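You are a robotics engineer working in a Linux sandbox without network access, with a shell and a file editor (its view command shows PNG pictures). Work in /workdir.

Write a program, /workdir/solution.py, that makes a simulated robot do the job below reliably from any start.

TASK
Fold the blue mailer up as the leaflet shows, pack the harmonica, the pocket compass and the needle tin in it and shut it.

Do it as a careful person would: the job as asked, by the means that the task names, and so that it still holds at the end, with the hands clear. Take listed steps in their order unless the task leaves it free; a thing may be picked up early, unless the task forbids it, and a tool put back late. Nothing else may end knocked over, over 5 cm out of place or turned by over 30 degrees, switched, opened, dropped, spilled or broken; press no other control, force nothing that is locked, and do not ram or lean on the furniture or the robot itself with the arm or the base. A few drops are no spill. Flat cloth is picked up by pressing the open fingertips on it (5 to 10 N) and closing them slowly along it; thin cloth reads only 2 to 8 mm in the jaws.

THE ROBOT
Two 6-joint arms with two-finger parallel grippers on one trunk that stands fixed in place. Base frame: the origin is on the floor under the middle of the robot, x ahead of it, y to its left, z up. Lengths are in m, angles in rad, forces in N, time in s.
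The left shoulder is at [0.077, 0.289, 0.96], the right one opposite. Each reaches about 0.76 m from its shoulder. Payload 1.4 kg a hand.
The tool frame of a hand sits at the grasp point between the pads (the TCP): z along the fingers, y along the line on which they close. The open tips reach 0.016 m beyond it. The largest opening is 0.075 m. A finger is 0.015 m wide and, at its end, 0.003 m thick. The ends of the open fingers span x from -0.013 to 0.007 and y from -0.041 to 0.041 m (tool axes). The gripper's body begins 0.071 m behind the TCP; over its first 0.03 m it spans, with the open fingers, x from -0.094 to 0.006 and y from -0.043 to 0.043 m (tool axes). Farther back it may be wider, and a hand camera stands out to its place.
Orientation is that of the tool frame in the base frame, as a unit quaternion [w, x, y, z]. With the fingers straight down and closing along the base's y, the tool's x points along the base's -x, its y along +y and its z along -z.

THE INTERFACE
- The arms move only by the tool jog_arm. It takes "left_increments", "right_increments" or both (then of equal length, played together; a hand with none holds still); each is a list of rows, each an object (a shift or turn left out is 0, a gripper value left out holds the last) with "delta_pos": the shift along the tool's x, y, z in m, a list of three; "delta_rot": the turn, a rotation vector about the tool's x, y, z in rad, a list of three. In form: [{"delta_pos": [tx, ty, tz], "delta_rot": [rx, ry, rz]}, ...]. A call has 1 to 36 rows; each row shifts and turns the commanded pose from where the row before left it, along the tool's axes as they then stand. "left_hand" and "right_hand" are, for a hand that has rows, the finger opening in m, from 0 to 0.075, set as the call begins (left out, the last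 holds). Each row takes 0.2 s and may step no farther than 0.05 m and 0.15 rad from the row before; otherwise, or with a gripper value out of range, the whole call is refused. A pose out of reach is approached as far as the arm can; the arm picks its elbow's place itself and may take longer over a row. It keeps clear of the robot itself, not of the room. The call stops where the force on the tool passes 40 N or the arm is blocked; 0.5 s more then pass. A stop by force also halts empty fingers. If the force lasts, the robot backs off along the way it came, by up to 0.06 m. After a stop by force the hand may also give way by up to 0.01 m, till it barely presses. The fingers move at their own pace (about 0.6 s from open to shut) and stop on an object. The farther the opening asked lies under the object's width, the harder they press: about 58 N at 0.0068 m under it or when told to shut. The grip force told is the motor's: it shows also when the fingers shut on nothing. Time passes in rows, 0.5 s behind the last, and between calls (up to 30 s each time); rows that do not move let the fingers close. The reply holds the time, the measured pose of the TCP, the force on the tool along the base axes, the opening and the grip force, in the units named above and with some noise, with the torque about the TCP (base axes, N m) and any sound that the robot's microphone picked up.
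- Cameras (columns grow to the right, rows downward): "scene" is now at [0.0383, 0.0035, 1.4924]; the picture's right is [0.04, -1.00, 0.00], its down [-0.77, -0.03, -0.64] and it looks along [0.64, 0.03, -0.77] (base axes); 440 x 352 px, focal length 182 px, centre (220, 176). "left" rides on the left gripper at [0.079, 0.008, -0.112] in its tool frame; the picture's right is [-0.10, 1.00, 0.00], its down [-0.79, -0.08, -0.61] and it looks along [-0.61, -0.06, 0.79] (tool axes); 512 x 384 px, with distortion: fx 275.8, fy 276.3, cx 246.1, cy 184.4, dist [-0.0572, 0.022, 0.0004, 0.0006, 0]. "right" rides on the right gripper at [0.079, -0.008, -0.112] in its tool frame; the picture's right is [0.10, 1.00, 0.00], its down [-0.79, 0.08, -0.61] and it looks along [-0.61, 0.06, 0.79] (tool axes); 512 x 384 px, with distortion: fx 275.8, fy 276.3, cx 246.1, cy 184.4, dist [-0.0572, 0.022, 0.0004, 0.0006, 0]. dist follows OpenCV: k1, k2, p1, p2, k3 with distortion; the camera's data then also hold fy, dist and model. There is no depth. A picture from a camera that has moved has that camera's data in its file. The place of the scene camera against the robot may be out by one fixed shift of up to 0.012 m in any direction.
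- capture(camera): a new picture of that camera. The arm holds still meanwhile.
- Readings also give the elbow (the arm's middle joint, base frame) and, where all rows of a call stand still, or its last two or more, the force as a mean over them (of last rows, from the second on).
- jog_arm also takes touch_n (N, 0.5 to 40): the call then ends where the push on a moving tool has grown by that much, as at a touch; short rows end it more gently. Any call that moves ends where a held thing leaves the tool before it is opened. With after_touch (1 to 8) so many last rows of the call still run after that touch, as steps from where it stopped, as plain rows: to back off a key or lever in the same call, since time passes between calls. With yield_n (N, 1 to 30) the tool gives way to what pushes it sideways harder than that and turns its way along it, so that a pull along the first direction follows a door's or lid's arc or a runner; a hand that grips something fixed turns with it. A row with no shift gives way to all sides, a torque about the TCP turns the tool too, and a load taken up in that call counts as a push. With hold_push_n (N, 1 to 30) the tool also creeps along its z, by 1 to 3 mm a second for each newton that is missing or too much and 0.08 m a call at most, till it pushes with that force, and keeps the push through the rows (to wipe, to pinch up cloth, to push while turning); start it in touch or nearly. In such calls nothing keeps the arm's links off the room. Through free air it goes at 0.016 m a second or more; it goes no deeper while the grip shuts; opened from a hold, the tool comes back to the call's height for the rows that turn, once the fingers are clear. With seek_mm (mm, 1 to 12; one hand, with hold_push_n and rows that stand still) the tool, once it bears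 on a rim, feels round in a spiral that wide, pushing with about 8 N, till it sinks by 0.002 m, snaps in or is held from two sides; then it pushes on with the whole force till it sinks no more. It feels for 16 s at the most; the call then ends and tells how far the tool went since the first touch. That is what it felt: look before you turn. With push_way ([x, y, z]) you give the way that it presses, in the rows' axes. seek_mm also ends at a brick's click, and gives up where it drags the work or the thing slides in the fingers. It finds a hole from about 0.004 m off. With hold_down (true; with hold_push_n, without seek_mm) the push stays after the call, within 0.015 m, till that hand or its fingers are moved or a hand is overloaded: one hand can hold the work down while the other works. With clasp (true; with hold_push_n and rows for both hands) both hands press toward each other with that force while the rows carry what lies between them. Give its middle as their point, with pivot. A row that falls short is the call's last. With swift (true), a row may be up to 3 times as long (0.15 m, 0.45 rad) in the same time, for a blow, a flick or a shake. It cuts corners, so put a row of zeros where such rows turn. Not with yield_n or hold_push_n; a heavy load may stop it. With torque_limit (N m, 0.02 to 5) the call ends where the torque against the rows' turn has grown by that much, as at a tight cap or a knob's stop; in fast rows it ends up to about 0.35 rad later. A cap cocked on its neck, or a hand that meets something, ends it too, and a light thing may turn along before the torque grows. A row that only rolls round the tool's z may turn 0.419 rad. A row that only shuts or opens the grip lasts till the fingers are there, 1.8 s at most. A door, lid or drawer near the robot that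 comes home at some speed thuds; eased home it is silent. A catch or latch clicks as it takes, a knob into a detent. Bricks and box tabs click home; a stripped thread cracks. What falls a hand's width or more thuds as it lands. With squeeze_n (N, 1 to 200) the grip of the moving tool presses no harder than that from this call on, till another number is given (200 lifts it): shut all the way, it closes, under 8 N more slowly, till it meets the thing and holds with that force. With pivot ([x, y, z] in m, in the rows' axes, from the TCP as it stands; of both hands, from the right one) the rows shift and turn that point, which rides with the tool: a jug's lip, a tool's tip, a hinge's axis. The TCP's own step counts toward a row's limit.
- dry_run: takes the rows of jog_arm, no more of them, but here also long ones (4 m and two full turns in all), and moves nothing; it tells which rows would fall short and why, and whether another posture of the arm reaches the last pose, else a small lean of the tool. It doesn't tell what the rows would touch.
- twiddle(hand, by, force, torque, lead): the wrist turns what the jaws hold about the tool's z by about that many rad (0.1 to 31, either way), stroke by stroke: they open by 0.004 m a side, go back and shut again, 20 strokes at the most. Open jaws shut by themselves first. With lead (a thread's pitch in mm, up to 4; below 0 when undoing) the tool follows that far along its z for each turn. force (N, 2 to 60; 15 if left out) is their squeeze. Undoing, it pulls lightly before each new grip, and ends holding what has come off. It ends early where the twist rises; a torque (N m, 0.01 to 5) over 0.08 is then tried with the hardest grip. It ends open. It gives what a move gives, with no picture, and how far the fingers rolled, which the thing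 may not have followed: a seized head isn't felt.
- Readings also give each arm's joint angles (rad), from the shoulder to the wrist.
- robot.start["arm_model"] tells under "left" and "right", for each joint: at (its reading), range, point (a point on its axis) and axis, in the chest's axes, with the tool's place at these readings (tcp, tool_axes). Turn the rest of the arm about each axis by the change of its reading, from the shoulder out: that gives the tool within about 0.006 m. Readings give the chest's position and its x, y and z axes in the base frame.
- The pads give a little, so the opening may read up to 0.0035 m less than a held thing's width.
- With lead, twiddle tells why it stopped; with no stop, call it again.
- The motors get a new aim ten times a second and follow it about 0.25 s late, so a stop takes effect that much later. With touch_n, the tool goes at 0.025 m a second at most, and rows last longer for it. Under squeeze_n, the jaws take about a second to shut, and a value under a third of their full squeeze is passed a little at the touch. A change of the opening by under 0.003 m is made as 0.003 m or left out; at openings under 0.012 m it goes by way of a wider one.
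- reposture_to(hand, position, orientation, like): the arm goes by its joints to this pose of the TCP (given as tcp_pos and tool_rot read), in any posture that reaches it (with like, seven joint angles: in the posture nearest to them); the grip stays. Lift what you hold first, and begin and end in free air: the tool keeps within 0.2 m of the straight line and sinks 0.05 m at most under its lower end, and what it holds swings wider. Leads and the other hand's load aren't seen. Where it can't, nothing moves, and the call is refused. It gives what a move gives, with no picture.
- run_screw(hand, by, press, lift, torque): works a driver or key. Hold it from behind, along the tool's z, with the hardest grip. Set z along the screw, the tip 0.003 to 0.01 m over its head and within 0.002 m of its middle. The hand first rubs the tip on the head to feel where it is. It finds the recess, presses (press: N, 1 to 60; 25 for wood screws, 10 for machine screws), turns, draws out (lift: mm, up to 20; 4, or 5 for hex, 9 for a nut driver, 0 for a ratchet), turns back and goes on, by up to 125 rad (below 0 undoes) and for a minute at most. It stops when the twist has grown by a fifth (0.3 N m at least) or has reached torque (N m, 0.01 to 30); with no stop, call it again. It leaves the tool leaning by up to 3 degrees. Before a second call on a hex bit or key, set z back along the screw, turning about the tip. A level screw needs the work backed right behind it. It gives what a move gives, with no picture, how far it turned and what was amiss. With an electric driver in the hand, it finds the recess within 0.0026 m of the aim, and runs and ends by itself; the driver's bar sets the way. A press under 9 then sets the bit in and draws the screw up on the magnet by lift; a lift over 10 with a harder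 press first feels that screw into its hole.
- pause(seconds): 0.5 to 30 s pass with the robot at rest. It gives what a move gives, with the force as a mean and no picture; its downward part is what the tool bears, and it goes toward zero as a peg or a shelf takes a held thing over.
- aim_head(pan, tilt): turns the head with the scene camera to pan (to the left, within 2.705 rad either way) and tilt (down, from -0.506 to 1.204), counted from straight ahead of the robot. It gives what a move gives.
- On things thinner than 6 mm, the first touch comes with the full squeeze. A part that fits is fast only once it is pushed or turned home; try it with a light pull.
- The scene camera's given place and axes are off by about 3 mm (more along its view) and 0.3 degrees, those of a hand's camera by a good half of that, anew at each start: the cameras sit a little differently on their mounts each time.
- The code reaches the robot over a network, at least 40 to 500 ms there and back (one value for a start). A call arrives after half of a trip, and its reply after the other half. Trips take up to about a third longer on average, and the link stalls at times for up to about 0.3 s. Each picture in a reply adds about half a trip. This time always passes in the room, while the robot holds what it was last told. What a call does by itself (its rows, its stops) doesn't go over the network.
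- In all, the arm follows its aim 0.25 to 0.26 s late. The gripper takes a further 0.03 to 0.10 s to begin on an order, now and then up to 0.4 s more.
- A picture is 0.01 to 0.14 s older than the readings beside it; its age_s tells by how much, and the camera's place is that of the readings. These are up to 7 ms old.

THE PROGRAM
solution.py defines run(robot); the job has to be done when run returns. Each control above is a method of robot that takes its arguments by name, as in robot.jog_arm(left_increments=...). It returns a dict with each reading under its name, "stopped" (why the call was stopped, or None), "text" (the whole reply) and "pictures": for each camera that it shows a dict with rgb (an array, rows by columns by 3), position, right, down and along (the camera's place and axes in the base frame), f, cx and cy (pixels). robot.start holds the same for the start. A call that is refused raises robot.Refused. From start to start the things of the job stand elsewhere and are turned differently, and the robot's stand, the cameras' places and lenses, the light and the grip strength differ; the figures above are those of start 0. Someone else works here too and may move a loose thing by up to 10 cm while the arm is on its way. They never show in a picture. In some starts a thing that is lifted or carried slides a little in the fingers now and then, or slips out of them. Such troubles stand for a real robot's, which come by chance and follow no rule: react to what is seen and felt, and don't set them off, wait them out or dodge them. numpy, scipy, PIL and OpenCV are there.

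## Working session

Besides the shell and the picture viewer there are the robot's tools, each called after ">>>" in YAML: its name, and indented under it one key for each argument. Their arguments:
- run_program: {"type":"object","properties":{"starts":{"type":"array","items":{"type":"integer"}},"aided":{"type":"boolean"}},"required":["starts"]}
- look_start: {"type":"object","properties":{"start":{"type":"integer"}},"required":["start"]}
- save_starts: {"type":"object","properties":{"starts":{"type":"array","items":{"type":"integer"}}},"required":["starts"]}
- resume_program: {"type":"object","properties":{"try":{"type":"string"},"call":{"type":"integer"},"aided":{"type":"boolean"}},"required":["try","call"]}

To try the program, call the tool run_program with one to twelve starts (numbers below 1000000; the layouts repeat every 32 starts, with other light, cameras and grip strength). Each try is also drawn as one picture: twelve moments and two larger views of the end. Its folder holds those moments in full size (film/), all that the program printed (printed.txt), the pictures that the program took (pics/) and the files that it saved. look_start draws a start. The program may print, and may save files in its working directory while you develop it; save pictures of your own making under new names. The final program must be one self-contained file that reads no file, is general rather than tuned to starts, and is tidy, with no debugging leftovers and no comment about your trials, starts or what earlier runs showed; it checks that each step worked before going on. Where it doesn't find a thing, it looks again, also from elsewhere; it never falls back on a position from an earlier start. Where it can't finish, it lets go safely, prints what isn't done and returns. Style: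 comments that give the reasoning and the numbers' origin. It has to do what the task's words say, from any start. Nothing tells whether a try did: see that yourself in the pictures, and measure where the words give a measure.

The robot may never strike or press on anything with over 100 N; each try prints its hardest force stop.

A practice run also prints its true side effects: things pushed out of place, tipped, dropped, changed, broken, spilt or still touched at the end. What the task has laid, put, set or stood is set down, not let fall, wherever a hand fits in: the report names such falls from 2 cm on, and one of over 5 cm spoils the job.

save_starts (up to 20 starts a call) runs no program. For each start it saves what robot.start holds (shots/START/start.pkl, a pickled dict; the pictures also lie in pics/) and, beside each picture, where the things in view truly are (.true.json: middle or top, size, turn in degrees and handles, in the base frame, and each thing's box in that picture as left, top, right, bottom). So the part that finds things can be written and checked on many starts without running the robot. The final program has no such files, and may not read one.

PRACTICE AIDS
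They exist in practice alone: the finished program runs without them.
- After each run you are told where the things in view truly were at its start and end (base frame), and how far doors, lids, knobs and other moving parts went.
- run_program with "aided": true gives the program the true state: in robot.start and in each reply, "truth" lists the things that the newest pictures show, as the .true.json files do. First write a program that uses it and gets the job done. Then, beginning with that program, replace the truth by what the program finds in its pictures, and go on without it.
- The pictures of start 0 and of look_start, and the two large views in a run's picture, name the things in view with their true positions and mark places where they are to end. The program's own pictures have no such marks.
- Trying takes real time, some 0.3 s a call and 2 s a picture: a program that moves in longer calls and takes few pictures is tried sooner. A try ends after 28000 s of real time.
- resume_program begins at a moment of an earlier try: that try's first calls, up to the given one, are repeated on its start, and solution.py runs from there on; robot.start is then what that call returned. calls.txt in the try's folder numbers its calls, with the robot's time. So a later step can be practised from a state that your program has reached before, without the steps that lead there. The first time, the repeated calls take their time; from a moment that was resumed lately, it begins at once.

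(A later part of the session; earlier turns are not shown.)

```bash
cd /workdir; cat old/dev4/m_job.py
```

```text
FLEX = 0.2 * MM


class Job:
    def __init__(self, robot):
        self.robot = robot
        self.body = Body(robot)
        self.left, self.right = self.arms = self.body.arms
        self.eyes = {arm.hand: Camera(robot.start, arm.hand, arm) for arm in self.arms}
        self.head = Camera(robot.start, 'scene')
        self.box = None

    def look(self, arm=None):
        camera = self.eyes[arm.hand] if arm else self.head
        return View(camera, self.robot.capture(camera=camera.name)['pictures'][camera.name])

    def travel(self, arm, pos, rot, tip=(0, 0, 0), opening=None):
        """Take a hand through free air to a pose. Where the direct way passes close by something, try detours
        that back out from the start and come in to the goal from above, from the side or from the robot."""
        tree = cKDTree(self.box.cloud() if self.box else np.zeros((1, 3)))
        other, way = self.body.other(arm).balls(), Way(arm, tip)
        goal = arm.posture(pos, rot, way.tip)
        widest = max(arm.gap, opening or 0)

        def judge(postures):
            balls = np.array([arm.balls(q, widest) for q in [way.q] + arm.between([way.q, *postures])])
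            gaps = np.minimum(tree.query(balls[..., :3], distance_upper_bound=0.08)[0], balls[..., 2] - TABLE + 0.008) - balls[..., 3]
            gaps = np.minimum(gaps.min(1), [room_between(b, other) - 0.008 for b in balls])
            # 30 mm are wanted, as the hand trails its aim; near the ends, only as much as can be won there.
            rows = np.arange(len(gaps))
            wanted = np.minimum(0.03, np.minimum(gaps[0] + 0.008 * rows, gaps[-1] + 0.008 * rows[::-1]))
            return (wanted - gaps).max() + 1e-4 * len(gaps), (gaps - np.minimum(0.004, wanted - 0.004)).min(), postures

        def detour(q, random):
            at, axes = arm.pose(q)
            shift = unit(random.random(4) ** 2 @ [-axes[:, 2], UP, (0, arm.side, 0), (-1, 0, 0)]) * random.uniform(0.03, 0.15)
            return arm.chain.solve(at + shift, axes, q, 0.05, rounds=6)[0]

        best, random = judge([goal]), np.random.default_rng(0)
        for attempt in range(80):
            if best[0] < 0.007 + 2e-4 * attempt:
                break
            vias = [detour(q, random) for q in (way.q, goal) if random.random() < 0.8]
            best = min(best, judge(vias + [goal]), key=lambda judged: judged[0])
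        if best[0] > 0.015: print('   travel', arm.hand, attempt, best[:2])
        if best[1] < 0:
            raise Trouble('the %s hand finds no free way' % arm.hand)
        self.body.follow(way.through(best[2]), openings=None if opening is None else {arm: opening})

    def aside(self, *arms):
        for arm in arms:
            self.travel(arm, np.array([0.30, 0.36 * arm.side, 0.97]), rot_z(-15 * arm.side) @ DOWN)

    def survey(self):
        body = self.body
        self.aside(*self.arms)
        body.settle(*self.arms)
        self.robot.aim_head(pan=0.0, tilt=1.05)
        views = [self.look()]
        box, share = search_flat(views[0], (0.43, 0.0), 0.3, np.arange(-180, 180, 4))
        prior = box.folded({})
        for reach in (4, 3, 2):
            mark_edges(views[0], box, reach)
            fit(box, views, doubts_of(0.02, 5), prior, reach / 4, slack=0)
        middle = box.point((45, 0, 0))
        for arm in self.arms:
            for x, y, z, yaw, pitch, lean in [(0.32, 0.14, 0.93, -35, 0, 0), (0.26, 0.05, 0.88, -15, 10, 0), (0.30, 0.0, 0.90, 0, 20, 25),
                                              (0.42, 0.16, 0.90, -80, 10, 0), (0.50, 0.14, 0.90, -110, 0, -20), (0.40, 0.14, 0.84, -90, 45, 0),
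                                              (0.36, 0.20, 0.84, -60, 25, 0), (0.36, 0.0, 0.84, 0, 10, 45), (0.30, -0.05, 0.95, 20, 10, 30)]:
                rot = rot_x(-lean * arm.side) @ rot_z(yaw * arm.side) @ rot_y(-pitch) @ DOWN
                pos = np.array([x + (middle[0] - 0.47) / 2, y * arm.side + middle[1] / 2, z])
                try:
                    way = Way(arm).swing(pos, rot)
                except Trouble as e:
                    print(e)
                    continue
                body.follow(way)
                body.settle(arm, within=3 * MM, rounds=1)
                views.append(self.look(arm))
                align(views[-1], box)
            self.aside(arm)
        calibrate(box, views)
        for arm in self.arms:
            tie_fingertips([view for view in views if view.camera.arm is arm])
        self.box = box
        return views

    # ---- looking at the mailer

    def measure(self, *arms, shift=4 * MM, yaw=2.0, creases=None, fold=0.5, reach=(8, 5, 3)):
        """Fit the mailer anew to pictures by these hands (None: the head)."""
        views, prior = [self.look(arm) for arm in arms], self.box.folded({})
        for pixels in reach:
            for view in views:
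                mark_edges(view, self.box, pixels if view.camera.arm else max(2, pixels // 2))
            doubts = fit(self.box, views, doubts_of(shift, yaw, fold, creases), prior, pixels / 4)
        self.views = views
        return doubts

    def hand(self, arm, lean=0.0, pitch=0.0, spin=0.0):
        """A hand's orientation, square to the mailer: its wrist leans to its own side and pitches toward the robot."""
        square = (self.box.yaw + 45) % 90 - 45
        return rot_z(square) @ rot_x(-lean * arm.side) @ rot_y(-pitch) @ rot_z(-spin * arm.side) @ DOWN

    def outreach(self, arm, point):
        """Fingers down with the camera toward the arm's foot, pitched as far as the reach needs."""
        away = point[:2] - arm.chain.point[0, :2]
        pitch = np.interp(np.linalg.norm(away), (0.40, 0.63), (5, 42))
        return rot_z(np.arctan2(away[1], away[0]) / DEG) @ rot_y(-pitch) @ DOWN

    # ---- sliding the flat blank

    def slide(self, goal):
        """One stroke: a fingertip of each hand presses on the blank and both carry it to the goal."""
        box, body = self.box, self.body
        stages = [Mailer(*(np.array([box.x, box.y, box.yaw]) * (1 - s) + s * np.array([goal.x, goal.y, goal.yaw])))
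                  for s in np.linspace(0, 1, 5)]
        spots = np.array([(u, v, CARD) for u in range(-100, 251, 10) for v in range(-200, 201, 10)
                          if abs(v) <= (200 if abs(u) <= 30 else 110 if abs(u) <= 80 else 60)])
        tracks = np.array([stage.point(spots) for stage in stages])
        paths = {}
        for arm in self.arms:
            cost = np.linalg.norm(tracks[..., :2] - (0.40, 0.17 * arm.side), axis=2).max(0)
            cost += 5 * np.maximum(0.35 - tracks[..., 0].min(0), 0)
            paths[arm] = tracks[:, cost.argmin()]
        tip = (4, 0, 14)
        body.follow(*(Way(arm, tip).swing(path[0] + 0.05 * UP, self.outreach(arm, path[0])).by(-0.042 * UP, speed=0.012)
                      for arm, path in paths.items()), openings=dict.fromkeys(self.arms, 0.0))
        body.follow(*(Way(arm, tip).to(path[0], speed=0.004).to(push=-7 * UP, rows=2) for arm, path in paths.items()))
        ways = [Way(arm, tip) for arm in paths]
        rows = int(max(np.linalg.norm(path[1] - path[0]) for path in paths.values()) / 0.008) + 1
        for way, path in zip(ways, paths.values()):
            way.to(push=-7 * UP + 4 * unit(path[1] - path[0]), rows=2)
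            for before, point in zip(path, path[1:]):
                way.to(point, self.outreach(way.arm, point), push=-7 * UP + 4 * unit(point - before), rows=rows)
        body.follow(*ways)
        for arm in self.arms: show(arm, 'slid')
        lags = [arm.lag()[:3] * (1, 1, 0) for arm in self.arms]
        ways = [Way(arm, tip) for arm in self.arms]
        body.follow(*(way.by(-lag, push=-7 * UP, rows=2).to(push=np.zeros(3), rows=2).by(0.05 * UP, speed=0.012) for way, lag in zip(ways, lags)))
        self.box = goal

    def find_flat(self):
        view = self.look()
        self.box, share = search_flat(view, (self.box.x, self.box.y), 0.1, self.box.yaw + np.arange(-30, 31, 3))
        self.measure(None, shift=0.02, yaw=5, fold=0)

    # ---- folding

    def hold(self, arm, spot, panel='floor', lean=35, pitch=10, force=22, brace=5, via=None):
        """Press the shut fingers on a panel that lies on the table, braced against the other hand's push."""
        point = self.box.point((*spot, CARD), panel)
        rot, tip = self.hand(arm, lean, pitch), (5, 3 * arm.side, 14)
        self.body.follow(Way(arm, tip).swing(point + (0.1 * UP if via is None else via), rot).to(point + 0.012 * UP, speed=0.02), openings={arm: 0})
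        self.body.settle(arm, within=2 * MM, rounds=2)
        ahead = -arm.side * self.hand(arm)[:, 1]
        self.body.follow(Way(arm, tip).to(point, speed=0.005).to(push=-force * UP + brace * ahead, rows=4))

    def unhold(self, arm):
        lag = arm.lag()[:3] * (1, 1, 0)
        self.body.follow(Way(arm, arm.tip / MM).by(-lag, push=np.zeros(3), rows=3).by(0.1 * UP, speed=0.02))

    def arc(self, arm, tip, stations, chunk=3, extra=0.0):
        """Follow stations (point, orientation, way of yielding, push), making up for the lag after every few."""
        for first in range(0, len(stations), chunk):
            way = Way(arm, tip)
            for point, rot, normal, push in stations[first:first + chunk]:
                way.to(point, rot, push=push + extra * normal)
            self.body.follow(way)
            lag = arm.lag()[:3]
            self.trace.append((lag @ normal / MM, extra))
            if np.linalg.norm(lag) > 0.022:
                return None
            extra += arm.lacking(normal)[0]
        return extra

    def lift(self, arm, name, spot, angle, moment, pitch=0.0, end_on=12.0, spring=21):
        """Raise a flat panel: a pad presses end-on against its cut edge and carries it up by friction."""
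        body, panel = self.body, PANELS[name]
        gap, lean = 30, 8
        tip = (1, gap / 2 * arm.side, 14)
        spot = np.array([*spot, 0.0])
        radius = (spot - panel.hinge) @ panel.outward * MM
        body.follow(Way(arm, tip).swing(self.box.point(spot + 10 * panel.outward + 70 * UP, name), self.hand(arm, lean, pitch)),
                    openings={arm: gap * MM})
        body.settle(arm, within=3 * MM, rounds=1)
        self.measure(arm, shift=8 * MM, yaw=3)
        box, rot = self.box, self.hand(arm, lean, pitch)
        outward = box.way(panel.outward, name)
        start = box.point(spot, name)
        body.follow(Way(arm, tip).to(start + 0.007 * (outward + UP), rot, speed=0.015))
        body.settle(arm, within=2 * MM, rounds=2)
        body.follow(Way(arm, tip).to(start + 0.005 * outward, push=-3 * UP, speed=0.004)
                    .to(start, push=-3 * UP - 5 * outward, rows=3).to(push=-3 * UP - end_on * outward, rows=3).to(push=-end_on * outward, rows=2))
        brief(arm, 'on edge', box)

        def station(fold, share):
            bent = box.folded({name: fold})
            along, normal = bent.way(panel.outward, name), bent.way(UP, name)
            return bent.point(spot, name), rot, normal, normal * share * moment / radius - end_on * along

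        self.trace = []
        extra = self.arc(arm, tip, [station(fold, min(1, fold / spring)) for fold in np.arange(2, angle + 1, 2)])
        self.look(arm)
        brief(arm, 'lifted', box, short(name)); print(np.array(self.trace).T)
        # Back down along the elastic part, so that the flap doesn't snap.
        if extra is not None:
            self.arc(arm, tip, [station(angle - spring * s, 1 - s) for s in np.linspace(0.2, 1, 5)], 5)
        self.box = box.folded({name: angle - spring})
        along = self.box.way(panel.outward, name)
        body.follow(Way(arm, tip).to(push=np.zeros(3), rows=3).by(0.025 * along, speed=0.01).by(0.03 * UP, speed=0.02))

    def grip_of(self, arm, box, name, spot, pitch=0.0):
        """The pose of a hand that takes a panel by its faces from its free edge."""
        along, normal = -box.way(PANELS[name].outward, name), box.way(UP, name)
        across = cross(normal, along)
        normal, across = (normal, across) if across[0] < 0 else (-normal, -across)
        return box.point((*spot, CARD / 2), name), np.array([across, normal, along]).T @ rot_y(-pitch)

    def scoop(self, arm, name, spot, pitch, opening=0.026, least=36):
        """Take a low flap by its faces: the lower finger goes under its edge and lifts it into line with the jaws."""
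        body, box, tip = self.body, self.box, (0, 0, 14)
        raised = box.folded({name: max(box.folds[name], least)})
        pos, rot = self.grip_of(arm, raised, name, spot, pitch)
        outward = box.folded({name: 0}).way(PANELS[name].outward, name)
        under = box.point((*spot, 0), name) + 0.006 * outward
        under[2] = max(TABLE + 0.007, under[2] - 0.008)
        under += opening / 2 * raised.way(UP, name)
        body.follow(Way(arm, tip).swing(under + 0.04 * outward + 0.05 * UP, rot).to(under + 0.03 * outward, speed=0.012), openings={arm: opening})
        body.settle(arm, within=2 * MM, rounds=2)
        body.follow(Way(arm, tip).to(under, speed=0.006).to(pos, speed=0.005))
        body.settle(arm, within=1.5 * MM, rounds=2)
        self.look(arm)
        self.close_on(arm, raised, name)

    def close_on(self, arm, box, name, first=0.008):
        self.body.rest(arm, opening=first)
        self.body.rest(arm, rows=3, opening=0)
        pos, rot = arm.pose(arm.q_aim, np.array([0, 0, 14]) * MM)
        self.box = box
        self.held = name, box.local(pos, name), box.frame(name)[0].T @ rot

    def carry(self, arm, states, pivot, push=lambda box: np.zeros(3)):
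        """Take the pinched panel through these states of the mailer; the push acts at a pivot on that panel."""
        name, spot, rot = self.held
        way = Way(arm, rot.T @ (np.array(pivot) - spot) + (0, 0, 14))
        for box in states:
            way.to(box.point(pivot, name), box.frame(name)[0] @ rot, push=push(box))
        self.body.follow(way)
        self.box = states[-1]

    def bend(self, arm, angle, moment, back=21):
        """Fold the pinched panel about its crease, which is pressed on the table."""
        name = self.held[0]
        panel, box = PANELS[name], self.box
        axis, start = box.way(panel.axis, name), box.folds[name]
        pivot = panel.hinge + panel.axis * ((self.held[1] - panel.hinge) @ panel.axis)
        self.carry(arm, [box.folded({name: a}) for a in np.linspace(start, angle, int(abs(angle - start) / 4) + 2)], pivot,
                   lambda b: np.r_[-6 * UP, axis * moment * min(1, (b.folds[name] - start + 10) / 21)])
        show(arm, 'bent', box)
        self.body.catch_up(arm, np.r_[0, 0, 0, axis], most=0.6)
        self.look(arm); show(arm, 'bent ' + ang(short(name)), box)
        self.carry(arm, [box.folded({name: angle - a}) for a in np.linspace(0, back, 6)], pivot,
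                   lambda b: np.r_[-6 * UP, axis * moment * (1 - (angle - b.folds[name]) / back)])

    def let_go(self, arm, opening=0.03):
        body = self.body
        body.follow(Way(arm, arm.tip / MM).by(-arm.lag()[:3], push=np.zeros(6), rows=2))
        body.rest(arm, rows=2, opening=opening)
        way = Way(arm)
        body.follow(way.by(-0.05 * way.rot[:, 2], speed=0.015))

    def steer(self, arm, tip, stations, most, chunk=2, extra=None, watch=None):
        """Follow stations (point, orientation, push, ways of yielding). After every few, add the push that is
        lacking along each of these ways, up to the most given for it."""
        extra = np.zeros(len(most)) if extra is None else extra
        for first in range(0, len(stations), chunk):
            way = Way(arm, tip)
            for point, rot, push, ways in stations[first:first + chunk]:
                push = six(push) + extra @ [six(way) for way in ways]
                way.to(point + FLEX * push[:3], rot, push=push)
            self.body.follow(way)
            if watch: watch(first + chunk - 1)
            extra = np.clip(extra + 0.8 * arm.lacking(*ways), -np.array(most), most)
        return extra

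    def tilt_up(self, arm, name, spot, angle, pitch=8, seconds=0, watch=None, height=None, under_way=None):
        """Slide one finger's pad under a flap whose edge is off the table, and raise it."""
        box, body, gap = self.box, self.body, 40
        tip = (3, gap / 2 * arm.side, 16)
        outward = box.folded({name: 0}).way(PANELS[name].outward, name)
        under = box.point((*spot, 0), name) + 0.008 * outward
        under[2] = max(TABLE + 0.004, under[2] - 0.008) if height is None else TABLE + height
        body.follow(Way(arm, tip).swing(under + 0.035 * outward + 0.05 * UP, self.hand(arm, 53, pitch))
                    .to(under + 0.025 * outward, speed=0.012), openings={arm: gap * MM})
        body.settle(arm, within=1.5 * MM, rounds=2)
        body.follow(Way(arm, tip).to(under, speed=0.005))
        if under_way:
            under_way()

        def station(fold):
            bent = box.folded({name: fold})
            normal, along = bent.way(UP, name), bent.way(PANELS[name].outward, name)
            return bent.point((*spot, 0), name), self.hand(arm, np.interp(fold, (0, 120), (53, 38)), pitch), 3 * normal, [normal, along]

        folds = np.r_[np.arange(box.folds[name], angle, 4), [angle] * 6]
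        extra = self.steer(arm, tip, [station(fold) for fold in folds], (9, 2.5), watch=watch)
        if seconds:
            self.robot.pause(seconds=seconds)
        self.steer(arm, tip, [station(fold) for fold in np.arange(angle, 0.65 * angle, -5)], (9, 2.5), extra=extra)
        body.follow(Way(arm, tip).to(station(0.4 * angle)[0] + 0.01 * outward, push=np.zeros(6), speed=0.008).by(0.035 * outward, speed=0.01))

    def push_wall(self, arm, name, v, angle, radius=48, seconds=15, lean=35, watch=None):
        """Push a wall that stands at 40 degrees or more past upright with the shut fingertips."""
        box, body, tip, panel = self.box, self.body, (3, -2 * arm.side, 16), PANELS[name]
        spot = (panel.hinge + radius * panel.outward)[0], v, 0
        outward, rest = box.way(panel.outward), box.folds[name]

        def station(fold):
            bent = box.folded({name: fold})
            push = bent.way(UP, name) * np.clip((fold - rest) / 4, 0, 4)
            return bent.point(spot, name), self.hand(arm, np.interp(fold, (70, 120), (56, lean)), 10), push, [bent.way(UP, name), bent.way(panel.outward, name)]

        start, rot = station(rest - 25)[:2]
        far = 0.17 if name == 'back wall' else 0.05
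        body.follow(Way(arm, tip).to(start + (far + 0.03) * outward + 0.02 * UP, rot, speed=0.02), openings={arm: 0})
        body.follow(Way(arm, tip).to(start + far * outward, speed=0.02).to(start, speed=0.01))
        extra = self.steer(arm, tip, [station(fold) for fold in np.r_[np.arange(rest - 20, angle, 5), [angle] * 6]], (9, 2.5), watch=watch)
        self.robot.pause(seconds=seconds)
        if watch: watch(0);watch(0)
        self.steer(arm, tip, [station(fold) for fold in np.arange(angle, 95, -5)], (9, 2.5), extra=extra)
        body.follow(Way(arm, tip).to(station(70)[0] + 0.03 * outward, push=np.zeros(6), speed=0.008))

    def pinch_front(self, arm, v=45, lean=30):
        """Take the standing front wall from above, the hand leaning away along it."""
        body, tip, name = self.body, (0, 0, 14), 'front wall'
        upright = self.box.folded({name: 90})
        rot = rot_z(upright.yaw) @ rot_x(-lean * arm.side) @ rot_z(-90 * arm.side) @ DOWN
        pos = upright.point((-90, v * arm.side, CARD / 2), name)
        body.follow(Way(arm, tip).swing(pos - 0.075 * rot[:, 2], rot), openings={arm: 0.036})
        body.settle(arm, within=2 * MM, rounds=2)
        body.follow(Way(arm, tip).to(pos, speed=0.012))
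        body.settle(arm, within=1.5 * MM, rounds=2)
        self.close_on(arm, upright, name)

    def move_to(self, arm, goal):
        box = self.box
        start, end = (np.array([m.x, m.y, m.yaw]) for m in (box, goal))
        count = int(max(abs(end - start)[2] / 3, np.linalg.norm((end - start)[:2]) / 0.01)) + 2
        self.carry(arm, [Mailer(*at, box.folds) for at in np.linspace(start, end, count)], self.held[1])
        self.body.settle(arm, within=1.5 * MM, rounds=3)

    def press_down(self, arm, force):
        self.body.follow(Way(arm, (0, 0, 14)).to(push=-force * UP, rows=3))

    def push_ear(self, arm, name, angle=145, seconds=12, watch=None):
        box, body, tip, panel = self.box, self.body, (1, 0, 11), PANELS[name]
        back = panel.parent == 'back wall'
        spot = 72 * (1 if back else -1), 123 * arm.side, -4

        def station(fold):
            bent = box.folded({name: fold})
            late = np.clip((fold - 90) / 50, 0, 1)
            rot = self.hand(arm, 52, 27 - (3 if back else 12) * late)
            normal = bent.way(UP, name)
            return bent.point(spot, name), rot, normal * np.clip(fold / 12, 0, 1.0), [normal, bent.way(panel.outward, name)]

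        start, rot = station(-20)[:2]
        outward = box.way(panel.outward)
        body.follow(Way(arm, tip).swing(start + 0.05 * outward + 0.04 * UP, rot).to(start, speed=0.012), openings={arm: 0})
        body.settle(arm, within=2 * MM, rounds=2)
        extra = self.steer(arm, tip, [station(fold) for fold in np.r_[np.arange(-14, angle, 6), [angle] * 6]], (5, 2.5), watch=watch)
        self.robot.pause(seconds=seconds)
        self.steer(arm, tip, [station(fold) for fold in np.arange(angle, 75, -7)], (5, 2.5), extra=extra)
        body.follow(Way(arm, tip).to(station(60)[0], push=np.zeros(6), speed=0.008).by(0.05 * outward + 0.03 * UP, speed=0.012))

    def roll_box(self, arm, angle):
        """Tip the pinched mailer about the edge of its floor on the holder's side."""
        name, spot, rot = self.held
        edge, spin = self.box.point((0, 88 * arm.side, 0)), turn(self.box.way((1, 0, 0)), -angle * arm.side * DEG)
        pos, rot = edge + spin @ (self.box.point(spot, name) - edge), spin @ self.box.frame(name)[0] @ rot
        self.body.follow(Way(arm, (0, 0, 14)).to(push=np.zeros(6), rows=2).to(pos + angle * MM * UP, rot, rows=4))
        self.body.settle(arm, within=1.5 * MM, rounds=2)

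    def roll_in(self, arm, watch=None):
        box, body, side, gap = self.box, self.body, arm.side, 50
        tip = (2, -side * gap / 2, 15)

        def station(v, w, lean, force, slope):
            normal = box.way((0, side * np.sin(slope * DEG), -np.cos(slope * DEG)))
            along = box.way((0, -side * np.cos(slope * DEG), -np.sin(slope * DEG)))
            return box.point((-5, side * v, w)), self.hand(arm, lean, 28), force * normal, [normal, along]

        keys = [(88.3 + 108 * np.cos(a * DEG), 108 * np.sin(a * DEG), 52, 1.5 * min(1, (a - 30) / 40), a - 180) for a in range(30, 91, 5)]
        keys += [(v, w, lean, 3, slope) for v, w, lean, slope in np.vstack([np.linspace(a, b, 5)[1:] for a, b in (
            ((88, 108, 52, -90), (70, 102, 50, -68)), ((70, 102, 50, -68), (55, 91, 45, -45)), ((55, 91, 45, -45), (47, 78, 34, -22)),
            ((47, 78, 34, -22), (44.7, 66, 25, 0)), ((44.7, 66, 25, 0), (42, 50, 15, 20)), ((42, 50, 15, 20), (40.5, 35, 6, 35)))])]
        stations = [station(*key) for key in keys]
        start, rot = stations[0][:2]
        body.follow(Way(arm, tip).to(start + box.way((0, 0.04 * side, 0.01)), rot, speed=0.015).to(start, speed=0.01), openings={arm: gap * MM})
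        body.settle(arm, within=2 * MM, rounds=2)
        self.steer(arm, tip, stations + stations[-1:] * 4, (9, 2.5), watch=watch)
        tip, rot = (2, 0, 15), self.hand(arm, 0, 28)
        body.follow(Way(arm, tip).to(box.point((-5, side * 72, 33)), rot, push=-2 * UP, rows=3), openings={arm: 0.036})
        body.follow(Way(arm, tip).to(box.point((-5, side * 82, 32)), rot, push=-1 * UP, rows=3), openings={arm: 0.022})
        body.heard = ''
        body.rest(arm, rows=3, opening=0)
        body.follow(Way(arm, tip).to(push=-13 * UP, rows=3))
        top = arm.pose()[0][2]
        for squeeze in (12, 8, 5):
            body.rest(arm, rows=3, opening=0, squeeze_n=squeeze)
            if watch: watch(squeeze);watch(squeeze)
            if top - arm.pose()[0][2] > 0.008:
                break
        body.follow(Way(arm, tip).by(-arm.lag()[:3], push=np.zeros(3), rows=3))
        body.rest(arm, rows=2, opening=0.03, squeeze_n=200)
        way = Way(arm)
        body.follow(way.by(-0.1 * way.rot[:, 2], speed=0.015))
        self.box = box.folded({arm.hand + name: 90 for name in (' outer wall', ' wall top', ' inner wall')})
        return 'click' in body.heard

    def pinch_side(self, arm, u=-5, pitch=28):
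        body, tip, box = self.body, (0, 0, 14), self.box
        pos, rot = box.point((u, 85 * arm.side, 32)), self.hand(arm, 0, pitch)
        body.follow(Way(arm, tip).swing(pos - 0.075 * rot[:, 2], rot), openings={arm: 0.04})
        body.settle(arm, within=2 * MM, rounds=2)
        body.follow(Way(arm, tip).to(pos, speed=0.012))
        body.settle(arm, within=1.5 * MM, rounds=2)
        self.close_on(arm, box, 'floor', 0.016)

    def pinch_ear(self, arm):
        """Take the folded back ear from above and bear down on it, which sets the back wall upright."""
        body, tip, name, box = self.body, (0, 0, 14), arm.hand + ' back ear', self.box
        upright = box.folded({'back wall': 90, name: 90})
        spot = np.array([82, 115 * arm.side, CARD / 2])
        rot = upright.frame(name)[0].T @ self.hand(arm, 0, 40)
        box = box.folded({name: 90})
        pos, rot = box.point(spot, name), box.frame(name)[0] @ rot
        body.follow(Way(arm, tip).swing(pos - 0.075 * rot[:, 2], rot), openings={arm: 0.036})
        body.settle(arm, within=2 * MM, rounds=2)
        body.follow(Way(arm, tip).to(pos, speed=0.012))
        body.settle(arm, within=1.5 * MM, rounds=2)
        self.close_on(arm, box, name)
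        self.carry(arm, [box.folded({'back wall': a}) for a in np.linspace(box.folds['back wall'], 90, 7)], self.held[1])
```

```bash
cd /workdir; for i in 1 2 3 4 5 7 8 11 12 13 14 15 17 18 19 21 22 23; do echo "#### e$i"; cat old/e/e$i.py; done
```

```text
#### e1
def main(J):
    views=J.survey();M=J.box;B=J.body
    print('%.4f %.4f %.1f'%(M.x,M.y,M.yaw),ang('fw'))
    for a in B.arms: print(a.error*([57.3]*6+[1000]*3+[57.3]*3),J.eyes[a.hand].error*[1000,1000,1000,57,57,57],a.band.ravel()/DEG)
    print(J.head.error*[1000,1000,1000,57,57,57])
    print('marks',[len(v.miss) for v in views]);print('slack',np.sqrt(np.mean([v.slack**2 for v in views],0))*[1000,1000,1000,570,570,570])
    checkpoint(J,'survey')
    for a in B.arms:
        s=a.side;out=[];N=Mailer(0.42,M.y,0)
        for u,v,yaw,pitch,lean in[(0,0,-50,0,0),(0,0,-30,10,0),(0,0,0,10,35),(0,0,-70,35,0)]:
            rot=rot_x(-lean*s)@rot_z(yaw*s)@rot_y(-pitch)@DOWN
            B.follow(Way(a,(0,0,14)).swing(N.point((u,v,60)),rot),openings={a:0})
            B.follow(Way(a,(0,0,14)).to(N.point((u,v,10)),speed=.01));B.settle(a)
            B.follow(Way(a,(0,0,14)).to(N.point((u,v,3)),speed=.003).to(push=[0,0,-6],rows=3));B.rest(a)
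            out.append(M.local(a.pose(tip=a.tip)[0])[2])
            B.follow(Way(a,(0,0,14)).to(push=[0,0,0]).to(N.point((u,v,80))))
        print(a.hand,'touch',np.array(out))
        J.aside(a)
#### e2
def stat(J,*n):
    T=tmailer(J.box);M=J.box
    print('   est %.1f %.1f %.1f'%(M.x*1e3,M.y*1e3,M.yaw),' '.join('%s=%.1f'%(short(k),v) for k,v in M.folds.items() if abs(v)>3),'\n   tru %.0f %.0f %.0f'%(T.x*1e3,T.y*1e3,T.yaw),' '.join('%s=%.1f'%(short(k),v) for k,v in T.folds.items() if abs(v)>1))
def main(J):
    J.survey();checkpoint(J,'survey');stat(J)
    J.slide(Mailer(0.40,-0.04,90));J.aside(*J.arms);J.find_flat();stat(J)
    checkpoint(J,'placed')
#### e3
def main(J):
    L,R=J.arms
    J.hold(L,(-5,25))
    J.lift(R,'front wall',(-114.3,25),44,0.24)
    cheat(J,R);stat(J)
    J.unhold(L);J.aside(L,R)
    J.hold(R,(165,0),'lid')
    J.lift(L,'tuck flap',(271.2,0),44,0.2)
    J.unhold(R);J.aside(R);cheat(J,L);stat(J)
    checkpoint(J,'lifted')
    J.pinch(L,'tuck flap',(253,0));show(L,'pinched');J.look(L)
    J.bend(L,120,0.2);J.let_go(L);cheat(J,L);stat(J)
    for k in range(2): J.robot.pause(seconds=15);cheat(J,L);print(ang('tf','fw'))
#### e4
def guide(J,arm,states,ways,chunk=3,names=('bw','l','tf')):
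    name,spot,rot=J.held
    for i in range(0,len(states),chunk):
        way=Way(arm,(0,0,14))
        for b in states[i:i+chunk]: way.to(b.point(spot,name),b.frame(name)[0]@rot)
        J.body.follow(way)
        for k in range(2):
            W=np.array([np.r_[w,np.zeros(6-len(w))] for w in ways])
            arm.push=arm.push+0.8*arm.lacking(*ways)@W
            if np.linalg.norm(arm.push[:3])>16: print('too hard');return
            J.body.rest(arm,rows=2)
        J.look(arm);Q=b.frame()[0].T
        print([int(b.folds[n]) for n in CREASES if short(n) in names],ang(*names).split('|')[0],'push',Q@arm.push[:3],'%.2f'%(Q@arm.push[3:])[1],'lag',Q@arm.lag()[:3]*1e3)
    J.box=states[-1]
def main(J):
    L,R=J.arms;B=J.body;name='tuck flap';panel=PANELS[name]
    J.hold(R,(-20,0),force=18,brace=0)
    J.pinch(L,name,(253,0),opening=0.024,least=36)
    box=J.box;ways=[box.way((1,0,0)),UP,np.r_[0,0,0,box.way((0,1,0))]]
    def path(*keys,n=6):
        out=[]
        for a,b in zip(keys,keys[1:]):
            for s in np.arange(1,n+1)/n:
                v=np.array(a)*(1-s)+np.array(b)*s;out.append(box.folded({'back wall':v[0],'lid':v[1],name:v[2]}))
        return out
    guide(J,L,path((0,0,36),(30,0,30),(60,-30,30),(100,-70,30),(130,-90,30),(150,-100,30)),ways)
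    J.robot.pause(seconds=10);J.look(None)
    guide(J,L,path((150,-100,30),(90,-55,25)),ways)
    J.let_go(L);J.look(None);cheat(J,L);stat(J)
#### e5
def main(J):
    L,R=J.arms;B=J.body;name='tuck flap';N=('bw','l','tf')
    J.hold(R,(-20,0),force=21,brace=0,lean=40)
    J.pinch(L,name,(253,0),opening=0.024,least=36,pitch=22)
    box=J.box;_,spot,rot=J.held
    def st(b,T): 
        return b.point(spot,name),b.frame(name)[0]@rot,b.way((T,0,0),'lid'),[b.way(UP,'lid'),np.r_[0,0,0,b.way((0,1,0))]]
    chain=('back wall','lid',name)
    e=J.steer(L,(0,0,14),[st(b,1) for b in between(box,chain,(0,0,36),(15,8,14),(80,8,7),step=4)],watch=watcher(J,L,N,3))
    J.robot.pause(seconds=5)
    J.steer(L,(0,0,14),[st(b,0) for b in between(box,chain,(80,8,7),(45,2,17),step=4)],extra=e)
    J.let_go(L);J.look(None);cheat(J,L);stat(J)
    checkpoint(J,'chain')
    box=J.box;name='back wall';tip=(3,0,14)
    def st(a):
        b=box.folded({name:a});n=b.way(UP,name)
        return b.point((104,0,-2),name),J.hand(L,90-np.clip(a-45,33,80),10),n*np.clip((a-box.folds[name])/4,0,5),np.eye(3)
    p,rot,_,_=st(box.folds[name]-28)
    B.follow(Way(L,tip).to(p+box.way((0.2,0,0.1)),rot).to(p+box.way((0.13,0,0.0)),speed=0.02).to(p,speed=0.01),openings={L:0})
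    B.settle(L,within=2*MM)
    e=J.steer(L,tip,[st(a) for a in np.arange(box.folds[name]-25,150,4)],watch=watcher(J,L,N,2))
    J.look(None);J.robot.pause(seconds=10)
    J.steer(L,tip,[st(a) for a in np.arange(148,80,-5)],extra=e)
    J.look(None);cheat(J,L);stat(J)
    checkpoint(J,'back')
#### e7
def main(J):
    L,R=J.arms;B=J.body;N=('fw','bw','l','lfe','lbe');box=J.box
    B.follow(Way(L).by(np.array([-0.03,0.08,0.1])),Way(R).by(np.array([0,-0.1,0.0])))
    B.follow(Way(L,(0,0,14)).swing(box.point((200,170,150)),J.hand(L,10,15)).to(box.point((0,165,130)),J.hand(L,2,25)))
    J.hold(L,(15,70),force=18,brace=2,lean=2,pitch=28,via=box.way((-0.012,0.05,0.1)))
    cheat(J,L);stat(J)
    J.tilt_up(R,'front wall',(-99,-22),146,seconds=15,watch=watcher(J,R,N,3))
    cheat(J,R);stat(J)
    B.follow(Way(L,L.tip/MM).by(-L.lag()[:3]*(1,1,0),push=np.zeros(3),rows=3).by(box.way((-0.01,0.02,0.11)),speed=0.015))
    cheat(J,None,L);stat(J)
    checkpoint(J,'front')
#### e8
def main(J):
    L,R=J.arms;B=J.body
    J.look(L);J.box=tmailer(J.box);stat(J)
    B.follow(Way(R).by(np.array([0,-0.1,0.1])))
    J.aside(R)
    J.pinch_front(L);cheat(J,L);stat(J);show(L,'pinched',J.box)
    J.move_to(L,Mailer(0.42,0.05,0));cheat(J,None,L);stat(J);show(L,'turned',J.box)
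    J.press_down(L,12);cheat(J,None,L);stat(J);show(L,'pressed',J.box)
    checkpoint(J,'turned')
    J.box=tmailer(J.box)
    J.push_ear(R,'right front ear',watch=watcher(J,R,('fw','bw','rfe','rbe'),3));cheat(J,R);stat(J)
    J.push_ear(R,'right back ear',watch=watcher(J,R,('fw','bw','rfe','rbe'),3));cheat(J,R,None);stat(J)
    checkpoint(J,'ears')
#### e11
def main(J):
    L,R=J.arms;B=J.body
    J.look(L);J.box=tmailer(J.box)
    N=('fw','bw','rfe','rbe')
    J.push_ear(R,'right front ear',140);cheat(J,R);stat(J)
    J.push_ear(R,'right back ear',138,watch=watcher(J,R,N,3));cheat(J,R,None);stat(J)
    J.let_go(L);J.aside(L);cheat(J,None);stat(J)
    J.pinch_front(R);J.press_down(R,12);cheat(J,R);stat(J)
    N=('fw','bw','lfe','lbe')
    J.push_ear(L,'left front ear',140);cheat(J,L);stat(J)
    J.push_ear(L,'left back ear',138,watch=watcher(J,L,N,3));cheat(J,L,None);stat(J)
    J.let_go(R);J.aside(R);cheat(J,None);stat(J)
    checkpoint(J,'ears')
    J.pinch_ear(L);J.press_down(L,12);cheat(J,L,None);stat(J)
    checkpoint(J,'held')
#### e12
def main(J):
    L,R=J.arms;B=J.body;N=('fw','bw','rfe','rbe','row','rwt','riw')
    J.roll_box(L,5);J.look(None);print(ang(*N));show(L,'rolled',J.box)
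    def down():
        J.look(R);print('under',ang(*N))
        J.roll_box(L,0);J.press_down(L,12);J.look(R);print('down',ang(*N))
    J.tilt_up(R,'right outer wall',(0,-203),88,pitch=15,seconds=5,height=0.006,under_way=down)
    cheat(J,R);stat(J);J.box=tmailer(J.box)
    checkpoint(J,'outer')
    J.roll_in(R,watch=watcher(J,R,N,2))
    checkpoint(J,'squeezed')
    B.rest(R,rows=3,opening=0.03);B.follow(Way(R).by(np.array([-0.04,0,0.08]),speed=0.012))
    cheat(J,R,None);stat(J)
    checkpoint(J,'side')
#### e13
def main(J):
    L,R=J.arms;B=J.body;N=('fw','bw','rfe','rbe','row','rwt','riw');box=J.box
    def w(t): J.look(R);print(t,ang(*N));show(R,'   ',box)
    w('start')
    B.follow(Way(R,(2,0,15)).to(push=-15*UP,rows=3));w('down 15')
    B.rest(R,rows=3,opening=0,squeeze_n=15);w('sq 15')
    B.rest(R,rows=3,opening=0,squeeze_n=7);w('sq 7')
    B.follow(Way(R,(2,0,15)).to(push=np.zeros(3),rows=3));w('0')
    B.rest(R,rows=3,opening=0.03,squeeze_n=200);w('open')
    checkpoint(J,'side')
#### e14
def main(J):
    L,R=J.arms;B=J.body;N=('fw','bw','row','rwt','riw')
    print(J.roll_in(R,watch=watcher(J,R,N,6)))
    J.let_go(L);B.follow(Way(L).by(np.array([-0.03,0.08,0.06])));cheat(J,L,None);stat(J)
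    J.box=tmailer(J.box)
    J.pinch_side(R)
    J.move_to(R,Mailer(0.42,0.0,0));cheat(J,None);stat(J)
    checkpoint(J,'one')
    N=('fw','bw','low','lwt','liw')
    J.roll_box(R,5)
    def down():
        J.roll_box(R,0);J.press_down(R,12)
    J.tilt_up(L,'left outer wall',(0,203),88,pitch=15,seconds=0,height=0.006,under_way=down)
    cheat(J,L);stat(J);J.box=tmailer(J.box)
    print(J.roll_in(L,watch=watcher(J,L,N,6)))
    cheat(J,L,None);stat(J)
    checkpoint(J,'two')
#### e15
def main(J):
    L,R=J.arms;B=J.body;box=J.box
    def w(t,A=R): J.look(A);print(t,ang(*N).split('|')[0],'at',box.local(A.pose(tip=A.tip)[0]),'F',A.force,'gap %.1f'%(A.gap*1e3))
    N=('fw','bw','row','rwt','riw')
    w('start')
    B.follow(Way(R,(2,0,15)).to(push=-15*UP,rows=3));w('down 15')
    for s in (10,7,4,2):
        B.rest(R,rows=3,opening=0,squeeze_n=s);w('sq %d'%s)
    B.follow(Way(R,(2,0,15)).by(-R.lag()[:3],push=np.zeros(3),rows=3));w('0')
    B.rest(R,rows=3,opening=0,squeeze_n=200);w('full')
    N=('fw','bw','low','lwt','liw')
    J.look(L);box=J.box=tmailer(J.box)
    tip=(2,0,15);p=box.point((0,83,67));rot=J.hand(L,0,28)
    B.follow(Way(L,tip).to(p+0.02*UP,rot),openings={L:0});B.settle(L)
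    B.follow(Way(L,tip).to(p,speed=0.005));w('touch',L)
    for f in (4,8,14):
        B.follow(Way(L,tip).to(push=-f*UP,rows=3));w('press %d'%f,L)
    B.follow(Way(L,tip).to(push=np.zeros(3),rows=3).by(0.05*UP));w('off',L)
    cheat(J,L,None);stat(J)
    checkpoint(J,'two')
#### e17
def pick(J,arm,name,width,rot):
    B=J.body;t=ROBOT.truth[name];p=np.array([*t['centre'][:2],TABLE+0.010]);tip=(-1,0,10)
    J.travel(arm,p+0.06*UP,rot,tip,min(0.075,width*MM+0.025));B.follow(Way(arm,tip).to(p+0.025*UP,speed=0.015))
    B.settle(arm,within=1.5*MM);B.follow(Way(arm,tip).to(p,speed=0.006));B.settle(arm,within=1.5*MM,rounds=2)
    B.rest(arm,rows=5,opening=0,squeeze_n=25);print(name,'gap',arm.gap*1e3,arm.grip)
    B.follow(Way(arm,tip).by(0.13*UP,speed=0.015))
def place(J,arm,u,v,rot,width,w=14):
    B=J.body;box=J.box;tip=(-1,0,10)
    J.travel(arm,box.point((u-25,v,125)),rot,tip);B.follow(Way(arm,tip).to(box.point((u,v,80)),speed=0.012))
    B.settle(arm,within=1.5*MM);B.follow(Way(arm,tip).to(box.point((u,v,w+8)),speed=0.008));B.settle(arm,within=1.5*MM,rounds=2)
    B.follow(Way(arm,tip).to(box.point((u,v,w)),speed=0.004));print('gap',arm.gap*1e3)
    B.rest(arm,rows=3,opening=arm.gap+0.010)
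    B.follow(Way(arm,tip).to(box.point((u-3,v,45)),speed=0.008).to(box.point((u-25,v,125)),speed=0.012))
def where(J):
    for n in('harmonica','pocket compass','needle tin'):
        t=ROBOT.truth[n];print(n,J.box.local(np.array(t['centre'])),t['yaw']-J.box.yaw,t['tilt'])
def main(J):
    L,R=J.arms;B=J.body
    B.follow(Way(R,(2,0,15)).by(-R.lag()[:3],push=np.zeros(3),rows=3))
    B.rest(R,rows=2,opening=0.03);w=Way(R);B.follow(w.by(-0.1*w.rot[:,2]))
    J.aside(L,R);J.look(None);J.box=tmailer(J.box);stat(J);where(J)
    Z=rot_z(J.box.yaw)
    pick(J,R,'harmonica',27,rot_z(14)@rot_y(-12)@DOWN)
    place(J,R,23,0,Z@rot_y(-19)@rot_x(12)@rot_z(90)@DOWN,27,17);J.look(R);where(J)
    pick(J,R,'pocket compass',48,rot_z(-29)@rot_y(-22)@DOWN)
    place(J,R,-18,-26,Z@rot_y(-22)@DOWN,48);J.look(R);where(J)
    J.aside(R)
    pick(J,L,'needle tin',36,rot_z(5)@rot_y(-22)@DOWN)
    place(J,L,-18,30,Z@rot_y(-22)@DOWN,36);J.look(L);J.aside(L);J.look(None);where(J);stat(J)
    J.box=tmailer(J.box)
    checkpoint(J,'packed')
#### e18
def push_wing(J,arm,angle=145,seconds=12,watch=None):
    name=arm.hand+' lid wing'
    box, body, tip, panel = J.box, J.body, (1, 0, 11), PANELS[name]
    spot=172,119*arm.side,-4
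    def station(fold):
        bent = box.folded({name: fold})
        rot = J.hand(arm, 52, 27)
        normal = bent.way(UP, name)
        return bent.point(spot, name), rot, normal * np.clip(fold / 12, 0, 1.3), [normal, bent.way(panel.outward, name)]
    start, rot = station(-20)[:2]
    outward = box.way(panel.outward)
    J.travel(arm,start+0.04*outward+0.03*UP,rot,tip,0)
    body.follow(Way(arm,tip).to(start,speed=0.012))
    body.settle(arm, within=2 * MM, rounds=2)
    extra = J.steer(arm, tip, [station(fold) for fold in np.r_[np.arange(-14, angle, 6), [angle] * 6]], (5, 2.5), watch=watch)
    J.robot.pause(seconds=seconds)
    J.steer(arm, tip, [station(fold) for fold in np.arange(angle, 75, -7)], (5, 2.5), extra=extra)
    body.follow(Way(arm, tip).to(station(60)[0], push=np.zeros(6), speed=0.008).by(0.05 * outward + 0.03 * UP, speed=0.012))
def main(J):
    L,R=J.arms;B=J.body
    N=('bw','l','tf','llw','rlw')
    J.pinch_front(R);J.press_down(R,12)
    push_wing(J,L,watch=watcher(J,L,N,2));cheat(J,L,None);stat(J)
    J.let_go(R);J.aside(R);J.look(None);J.box=tmailer(J.box)
    J.aside(L)
    J.pinch_front(L);J.press_down(L,12);cheat(J,L,None);stat(J)
    push_wing(J,R,watch=watcher(J,R,N,2));cheat(J,R,None);stat(J)
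    checkpoint(J,'wings')
    J.aside(R);J.press_down(L,0)
    J.move_to(L,Mailer(0.42,0.0,90));J.let_go(L);J.aside(L);cheat(J,None);stat(J)
    J.box=tmailer(J.box)
    checkpoint(J,'C')
#### e19
def main(J):
    L,R=J.arms;B=J.body;box=J.box;name='tuck flap';chain=('lid',name)
    N=('bw','l','tf','llw','rlw')
    tip=(4,0,15);p=box.point((54,0,45));rot=J.hand(L,52,10)
    J.travel(L,p+box.way((0.03,0,0.02)),rot,tip,0);B.follow(Way(L,tip).to(p+box.way((0.006,0,0)),speed=0.008));B.settle(L)
    B.follow(Way(L,tip).to(p,speed=0.003));B.settle(L,rounds=2)
    tip=(0,-7,2);rot=J.hand(R,75,10)
    def edge(b):
        t=b.folds[name];f=min(6,0.1/(0.057*S(t)))*min(1,(t-box.folds[name])/10)
        return b.point((271.2,0,0),name),rot,-f*UP,[-UP,box.way((1,0,0))]
    p=edge(box)[0]
    J.travel(R,p+0.03*UP,rot,tip,0);B.settle(R,within=2*MM);B.follow(Way(R,tip).to(p,speed=0.005))
    e=J.steer(R,tip,[edge(b) for b in between(box,chain,(0,16),(4,88),step=4)],(6,3),watch=watcher(J,R,N,2,L))
    checkpoint(J,'tuck')
    tip=(3,-1,15)
    def face(b,r=43):
        n=b.way(UP,name);a=b.way((1,0,0),name)
        return b.point((214.1+r,0,0),name),J.hand(R,np.interp(b.folds['lid'],(0,20),(70,55)),10),2.2*n+0.3*a,[n,a]
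    e=J.steer(R,tip,[face(b) for b in between(box,chain,(4,88),(20,88),(70,86),step=3)],(5,2),watch=watcher(J,R,N,2))
    J.robot.pause(seconds=12);J.look(None)
    checkpoint(J,'over')
    e=J.steer(R,tip,[face(b) for b in between(box,chain,(70,86),(48,88),(48,112),(62,110),step=3)],(5,2),extra=e,watch=watcher(J,R,N,1))
    checkpoint(J,'in')
    B.follow(Way(R,tip).by(box.way((-0.04,0,0.02)),push=np.zeros(3),speed=0.005));cheat(J,R,None);stat(J)
    checkpoint(J,'entered')
#### e21
def steer2(J,tracks,extras,watch=None,chunk=2):
    n=len(next(iter(tracks.values()))[1])
    for first in range(0,n,chunk):
        ways=[]
        for arm,(tip,st,most) in tracks.items():
            way=Way(arm,tip);ways.append(way)
            for point,rot,push,w in st[first:first+chunk]:
                push=six(push)+extras[arm]@[six(x) for x in w]
                way.to(point+FLEX*push[:3],rot,push=push)
        J.body.follow(*ways)
        if watch: watch(first)
        for arm,(tip,st,most) in tracks.items():
            extras[arm]=np.clip(extras[arm]+0.8*arm.lacking(*st[min(first+chunk,n)-1][3]),-np.array(most),most)
def main(J):
    L,R=J.arms;B=J.body;box=J.box;name='tuck flap';chain=('lid',name)
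    N=('bw','l','tf')
    tip=(3,-1,15)
    def face(b,r=38):
        n=b.way(UP,name);a=b.way((1,0,0),name)
        return b.point((214.1+r,0,0),name),J.hand(R,np.interp(b.folds['lid'],(0,20),(70,55)),10),2.6*n,[n,a]
    gap=60;ltip=(4,-gap/2-1,15)
    def cup(b):
        low=b.point((54,0,48));s=np.arange(30,80.);p=b.point(np.c_[114.4+s,0*s,0*s-1],'lid')
        p=p[np.abs(np.linalg.norm(p-low,axis=1)-(gap+2)*MM).argmin()];d=box.local(p)-box.local(low)
        n=b.way(UP,'lid')
        return p,J.hand(L,np.arctan2(d[2],-d[0])/DEG,8),1.5*n,[n,b.way((1,0,0),'lid')]
    B.follow(Way(L).by(box.way((0.04,0,0.02))))
    e=J.steer(R,tip,[face(b) for b in between(box,chain,(4,88),(20,90),(30,92),step=3)],(5,2),watch=watcher(J,R,N,4))
    p,rot,_,_=cup(box.folded({'lid':30}))
    B.follow(Way(L,ltip).to(p-0.025*rot[:,2],rot,speed=0.015),openings={L:gap*MM});B.settle(L,within=2*MM)
    B.follow(Way(L,ltip).to(p,speed=0.005));J.look(L);print(ang(*N))
    S_=between(box,chain,(30,92),(50,116),(64,114),step=3)
    ex={R:e,L:np.zeros(2)}
    def w(i):
        J.look(R);print(ang(*N),[(box.local(a.pose(tip=a.tip)[0])[::2].round(),(box.frame()[0].T@a.push[:3])[::2]) for a in(L,R)])
    steer2(J,{R:(tip,[face(b) for b in S_],(5,2)),L:(ltip,[cup(b) for b in S_],(5,2))},ex,w)
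    checkpoint(J,'in')
    B.follow(Way(R,tip).by(box.way((-0.04,0,0.02)),push=np.zeros(3),speed=0.005));w(0)
    steer2(J,{L:(ltip,[cup(b) for b in between(box,chain,(64,100),(80,92),step=3)],(8,2))},ex,w)
    B.follow(Way(L,ltip).by(box.way((0.03,0,0.05)),push=np.zeros(3),speed=0.005));w(0)
    cheat(J,R,None);stat(J)
    checkpoint(J,'entered')
    p=box.point((-35,0,66));rot=J.hand(R,30,10)
    J.travel(R,p+0.05*UP,rot,tip);B.follow(Way(R,tip).to(p,speed=0.004).to(push=-8*UP,rows=4));w(0);J.robot.pause(seconds=10)
    B.follow(Way(R,tip).by(0.05*UP,push=np.zeros(3),speed=0.005));w(0);J.robot.pause(seconds=30);w(0)
    J.aside(L,R);J.look(None)
#### e22
def main(J):
    L,R=J.arms;B=J.body;name='tuck flap';chain=('lid',name)
    N=('bw','l','tf');tip=(3,-1,15)
    J.look(R);box=J.box=tmailer(J.box)
    def w(i):
        J.look(R);print(ang(*N),[(box.local(a.pose(tip=a.tip)[0])[::2].round(),(box.frame()[0].T@a.push[:3])[::2]) for a in(R,)])
    B.follow(Way(R,tip).by(box.way((-0.03,0,0.02)),push=np.zeros(3),speed=0.005).to(box.point((-60,0,140)),speed=0.01));w(0)
    def top(a):
        b=box.folded({'lid':a});n=b.way(UP,'lid')
        return b.point((200,0,0),'lid'),J.hand(R,40,10),2*n,[n,b.way((1,0,0),'lid')]
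    B.follow(Way(R,tip).to(top(48)[0],top(48)[1],speed=0.01));w(0)
    e=J.steer(R,tip,[top(a) for a in np.arange(50,70,2)],(6,2),watch=w)
    B.follow(Way(L,L.tip/MM).by(box.way((0.05,0,0.05)),push=np.zeros(3),speed=0.008));w(0)
    e=J.steer(R,tip,[top(a) for a in np.r_[np.arange(70,92,2),92,92,92]],(8,2),extra=e,watch=w)
    checkpoint(J,'down')
    J.robot.pause(seconds=15);w(0)
    B.follow(Way(R,tip).by(0.06*UP,push=np.zeros(3),speed=0.004));w(0);J.robot.pause(seconds=10);w(0);J.robot.pause(seconds=30);w(0)
    J.aside(L,R);J.look(None)
#### e23
def main(J):
    views=J.survey();B=J.body;stat(J);more=[]
    for a in J.arms:
        for x,y,z,p in((0.30,0.30,1.0,0),(0.42,0.27,1.0,12),(0.34,0.36,0.92,5)):
            J.travel(a,np.array([x,y*a.side,z]),rot_y(-p)@DOWN);B.settle(a,within=3*MM,rounds=1);more.append(J.look(a))
    J.aside(*J.arms)
    for n,t in list(ROBOT.truth.items()):
        if n in('harmonica','pocket compass','needle tin'):
            a=J.left if t['centre'][1]>0 else J.right;p=np.array(t['centre']);rot=J.outreach(a,p)
            try:
                J.travel(a,p+0.10*UP-0.02*rot[:,0],rot);B.settle(a,within=3*MM,rounds=1);more.append(J.look(a));more[-1].tag=n
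            except Trouble as e: print(e)
    keep('survey',dict(views=views,more=more,truth=ROBOT.truth,box=J.box))
```

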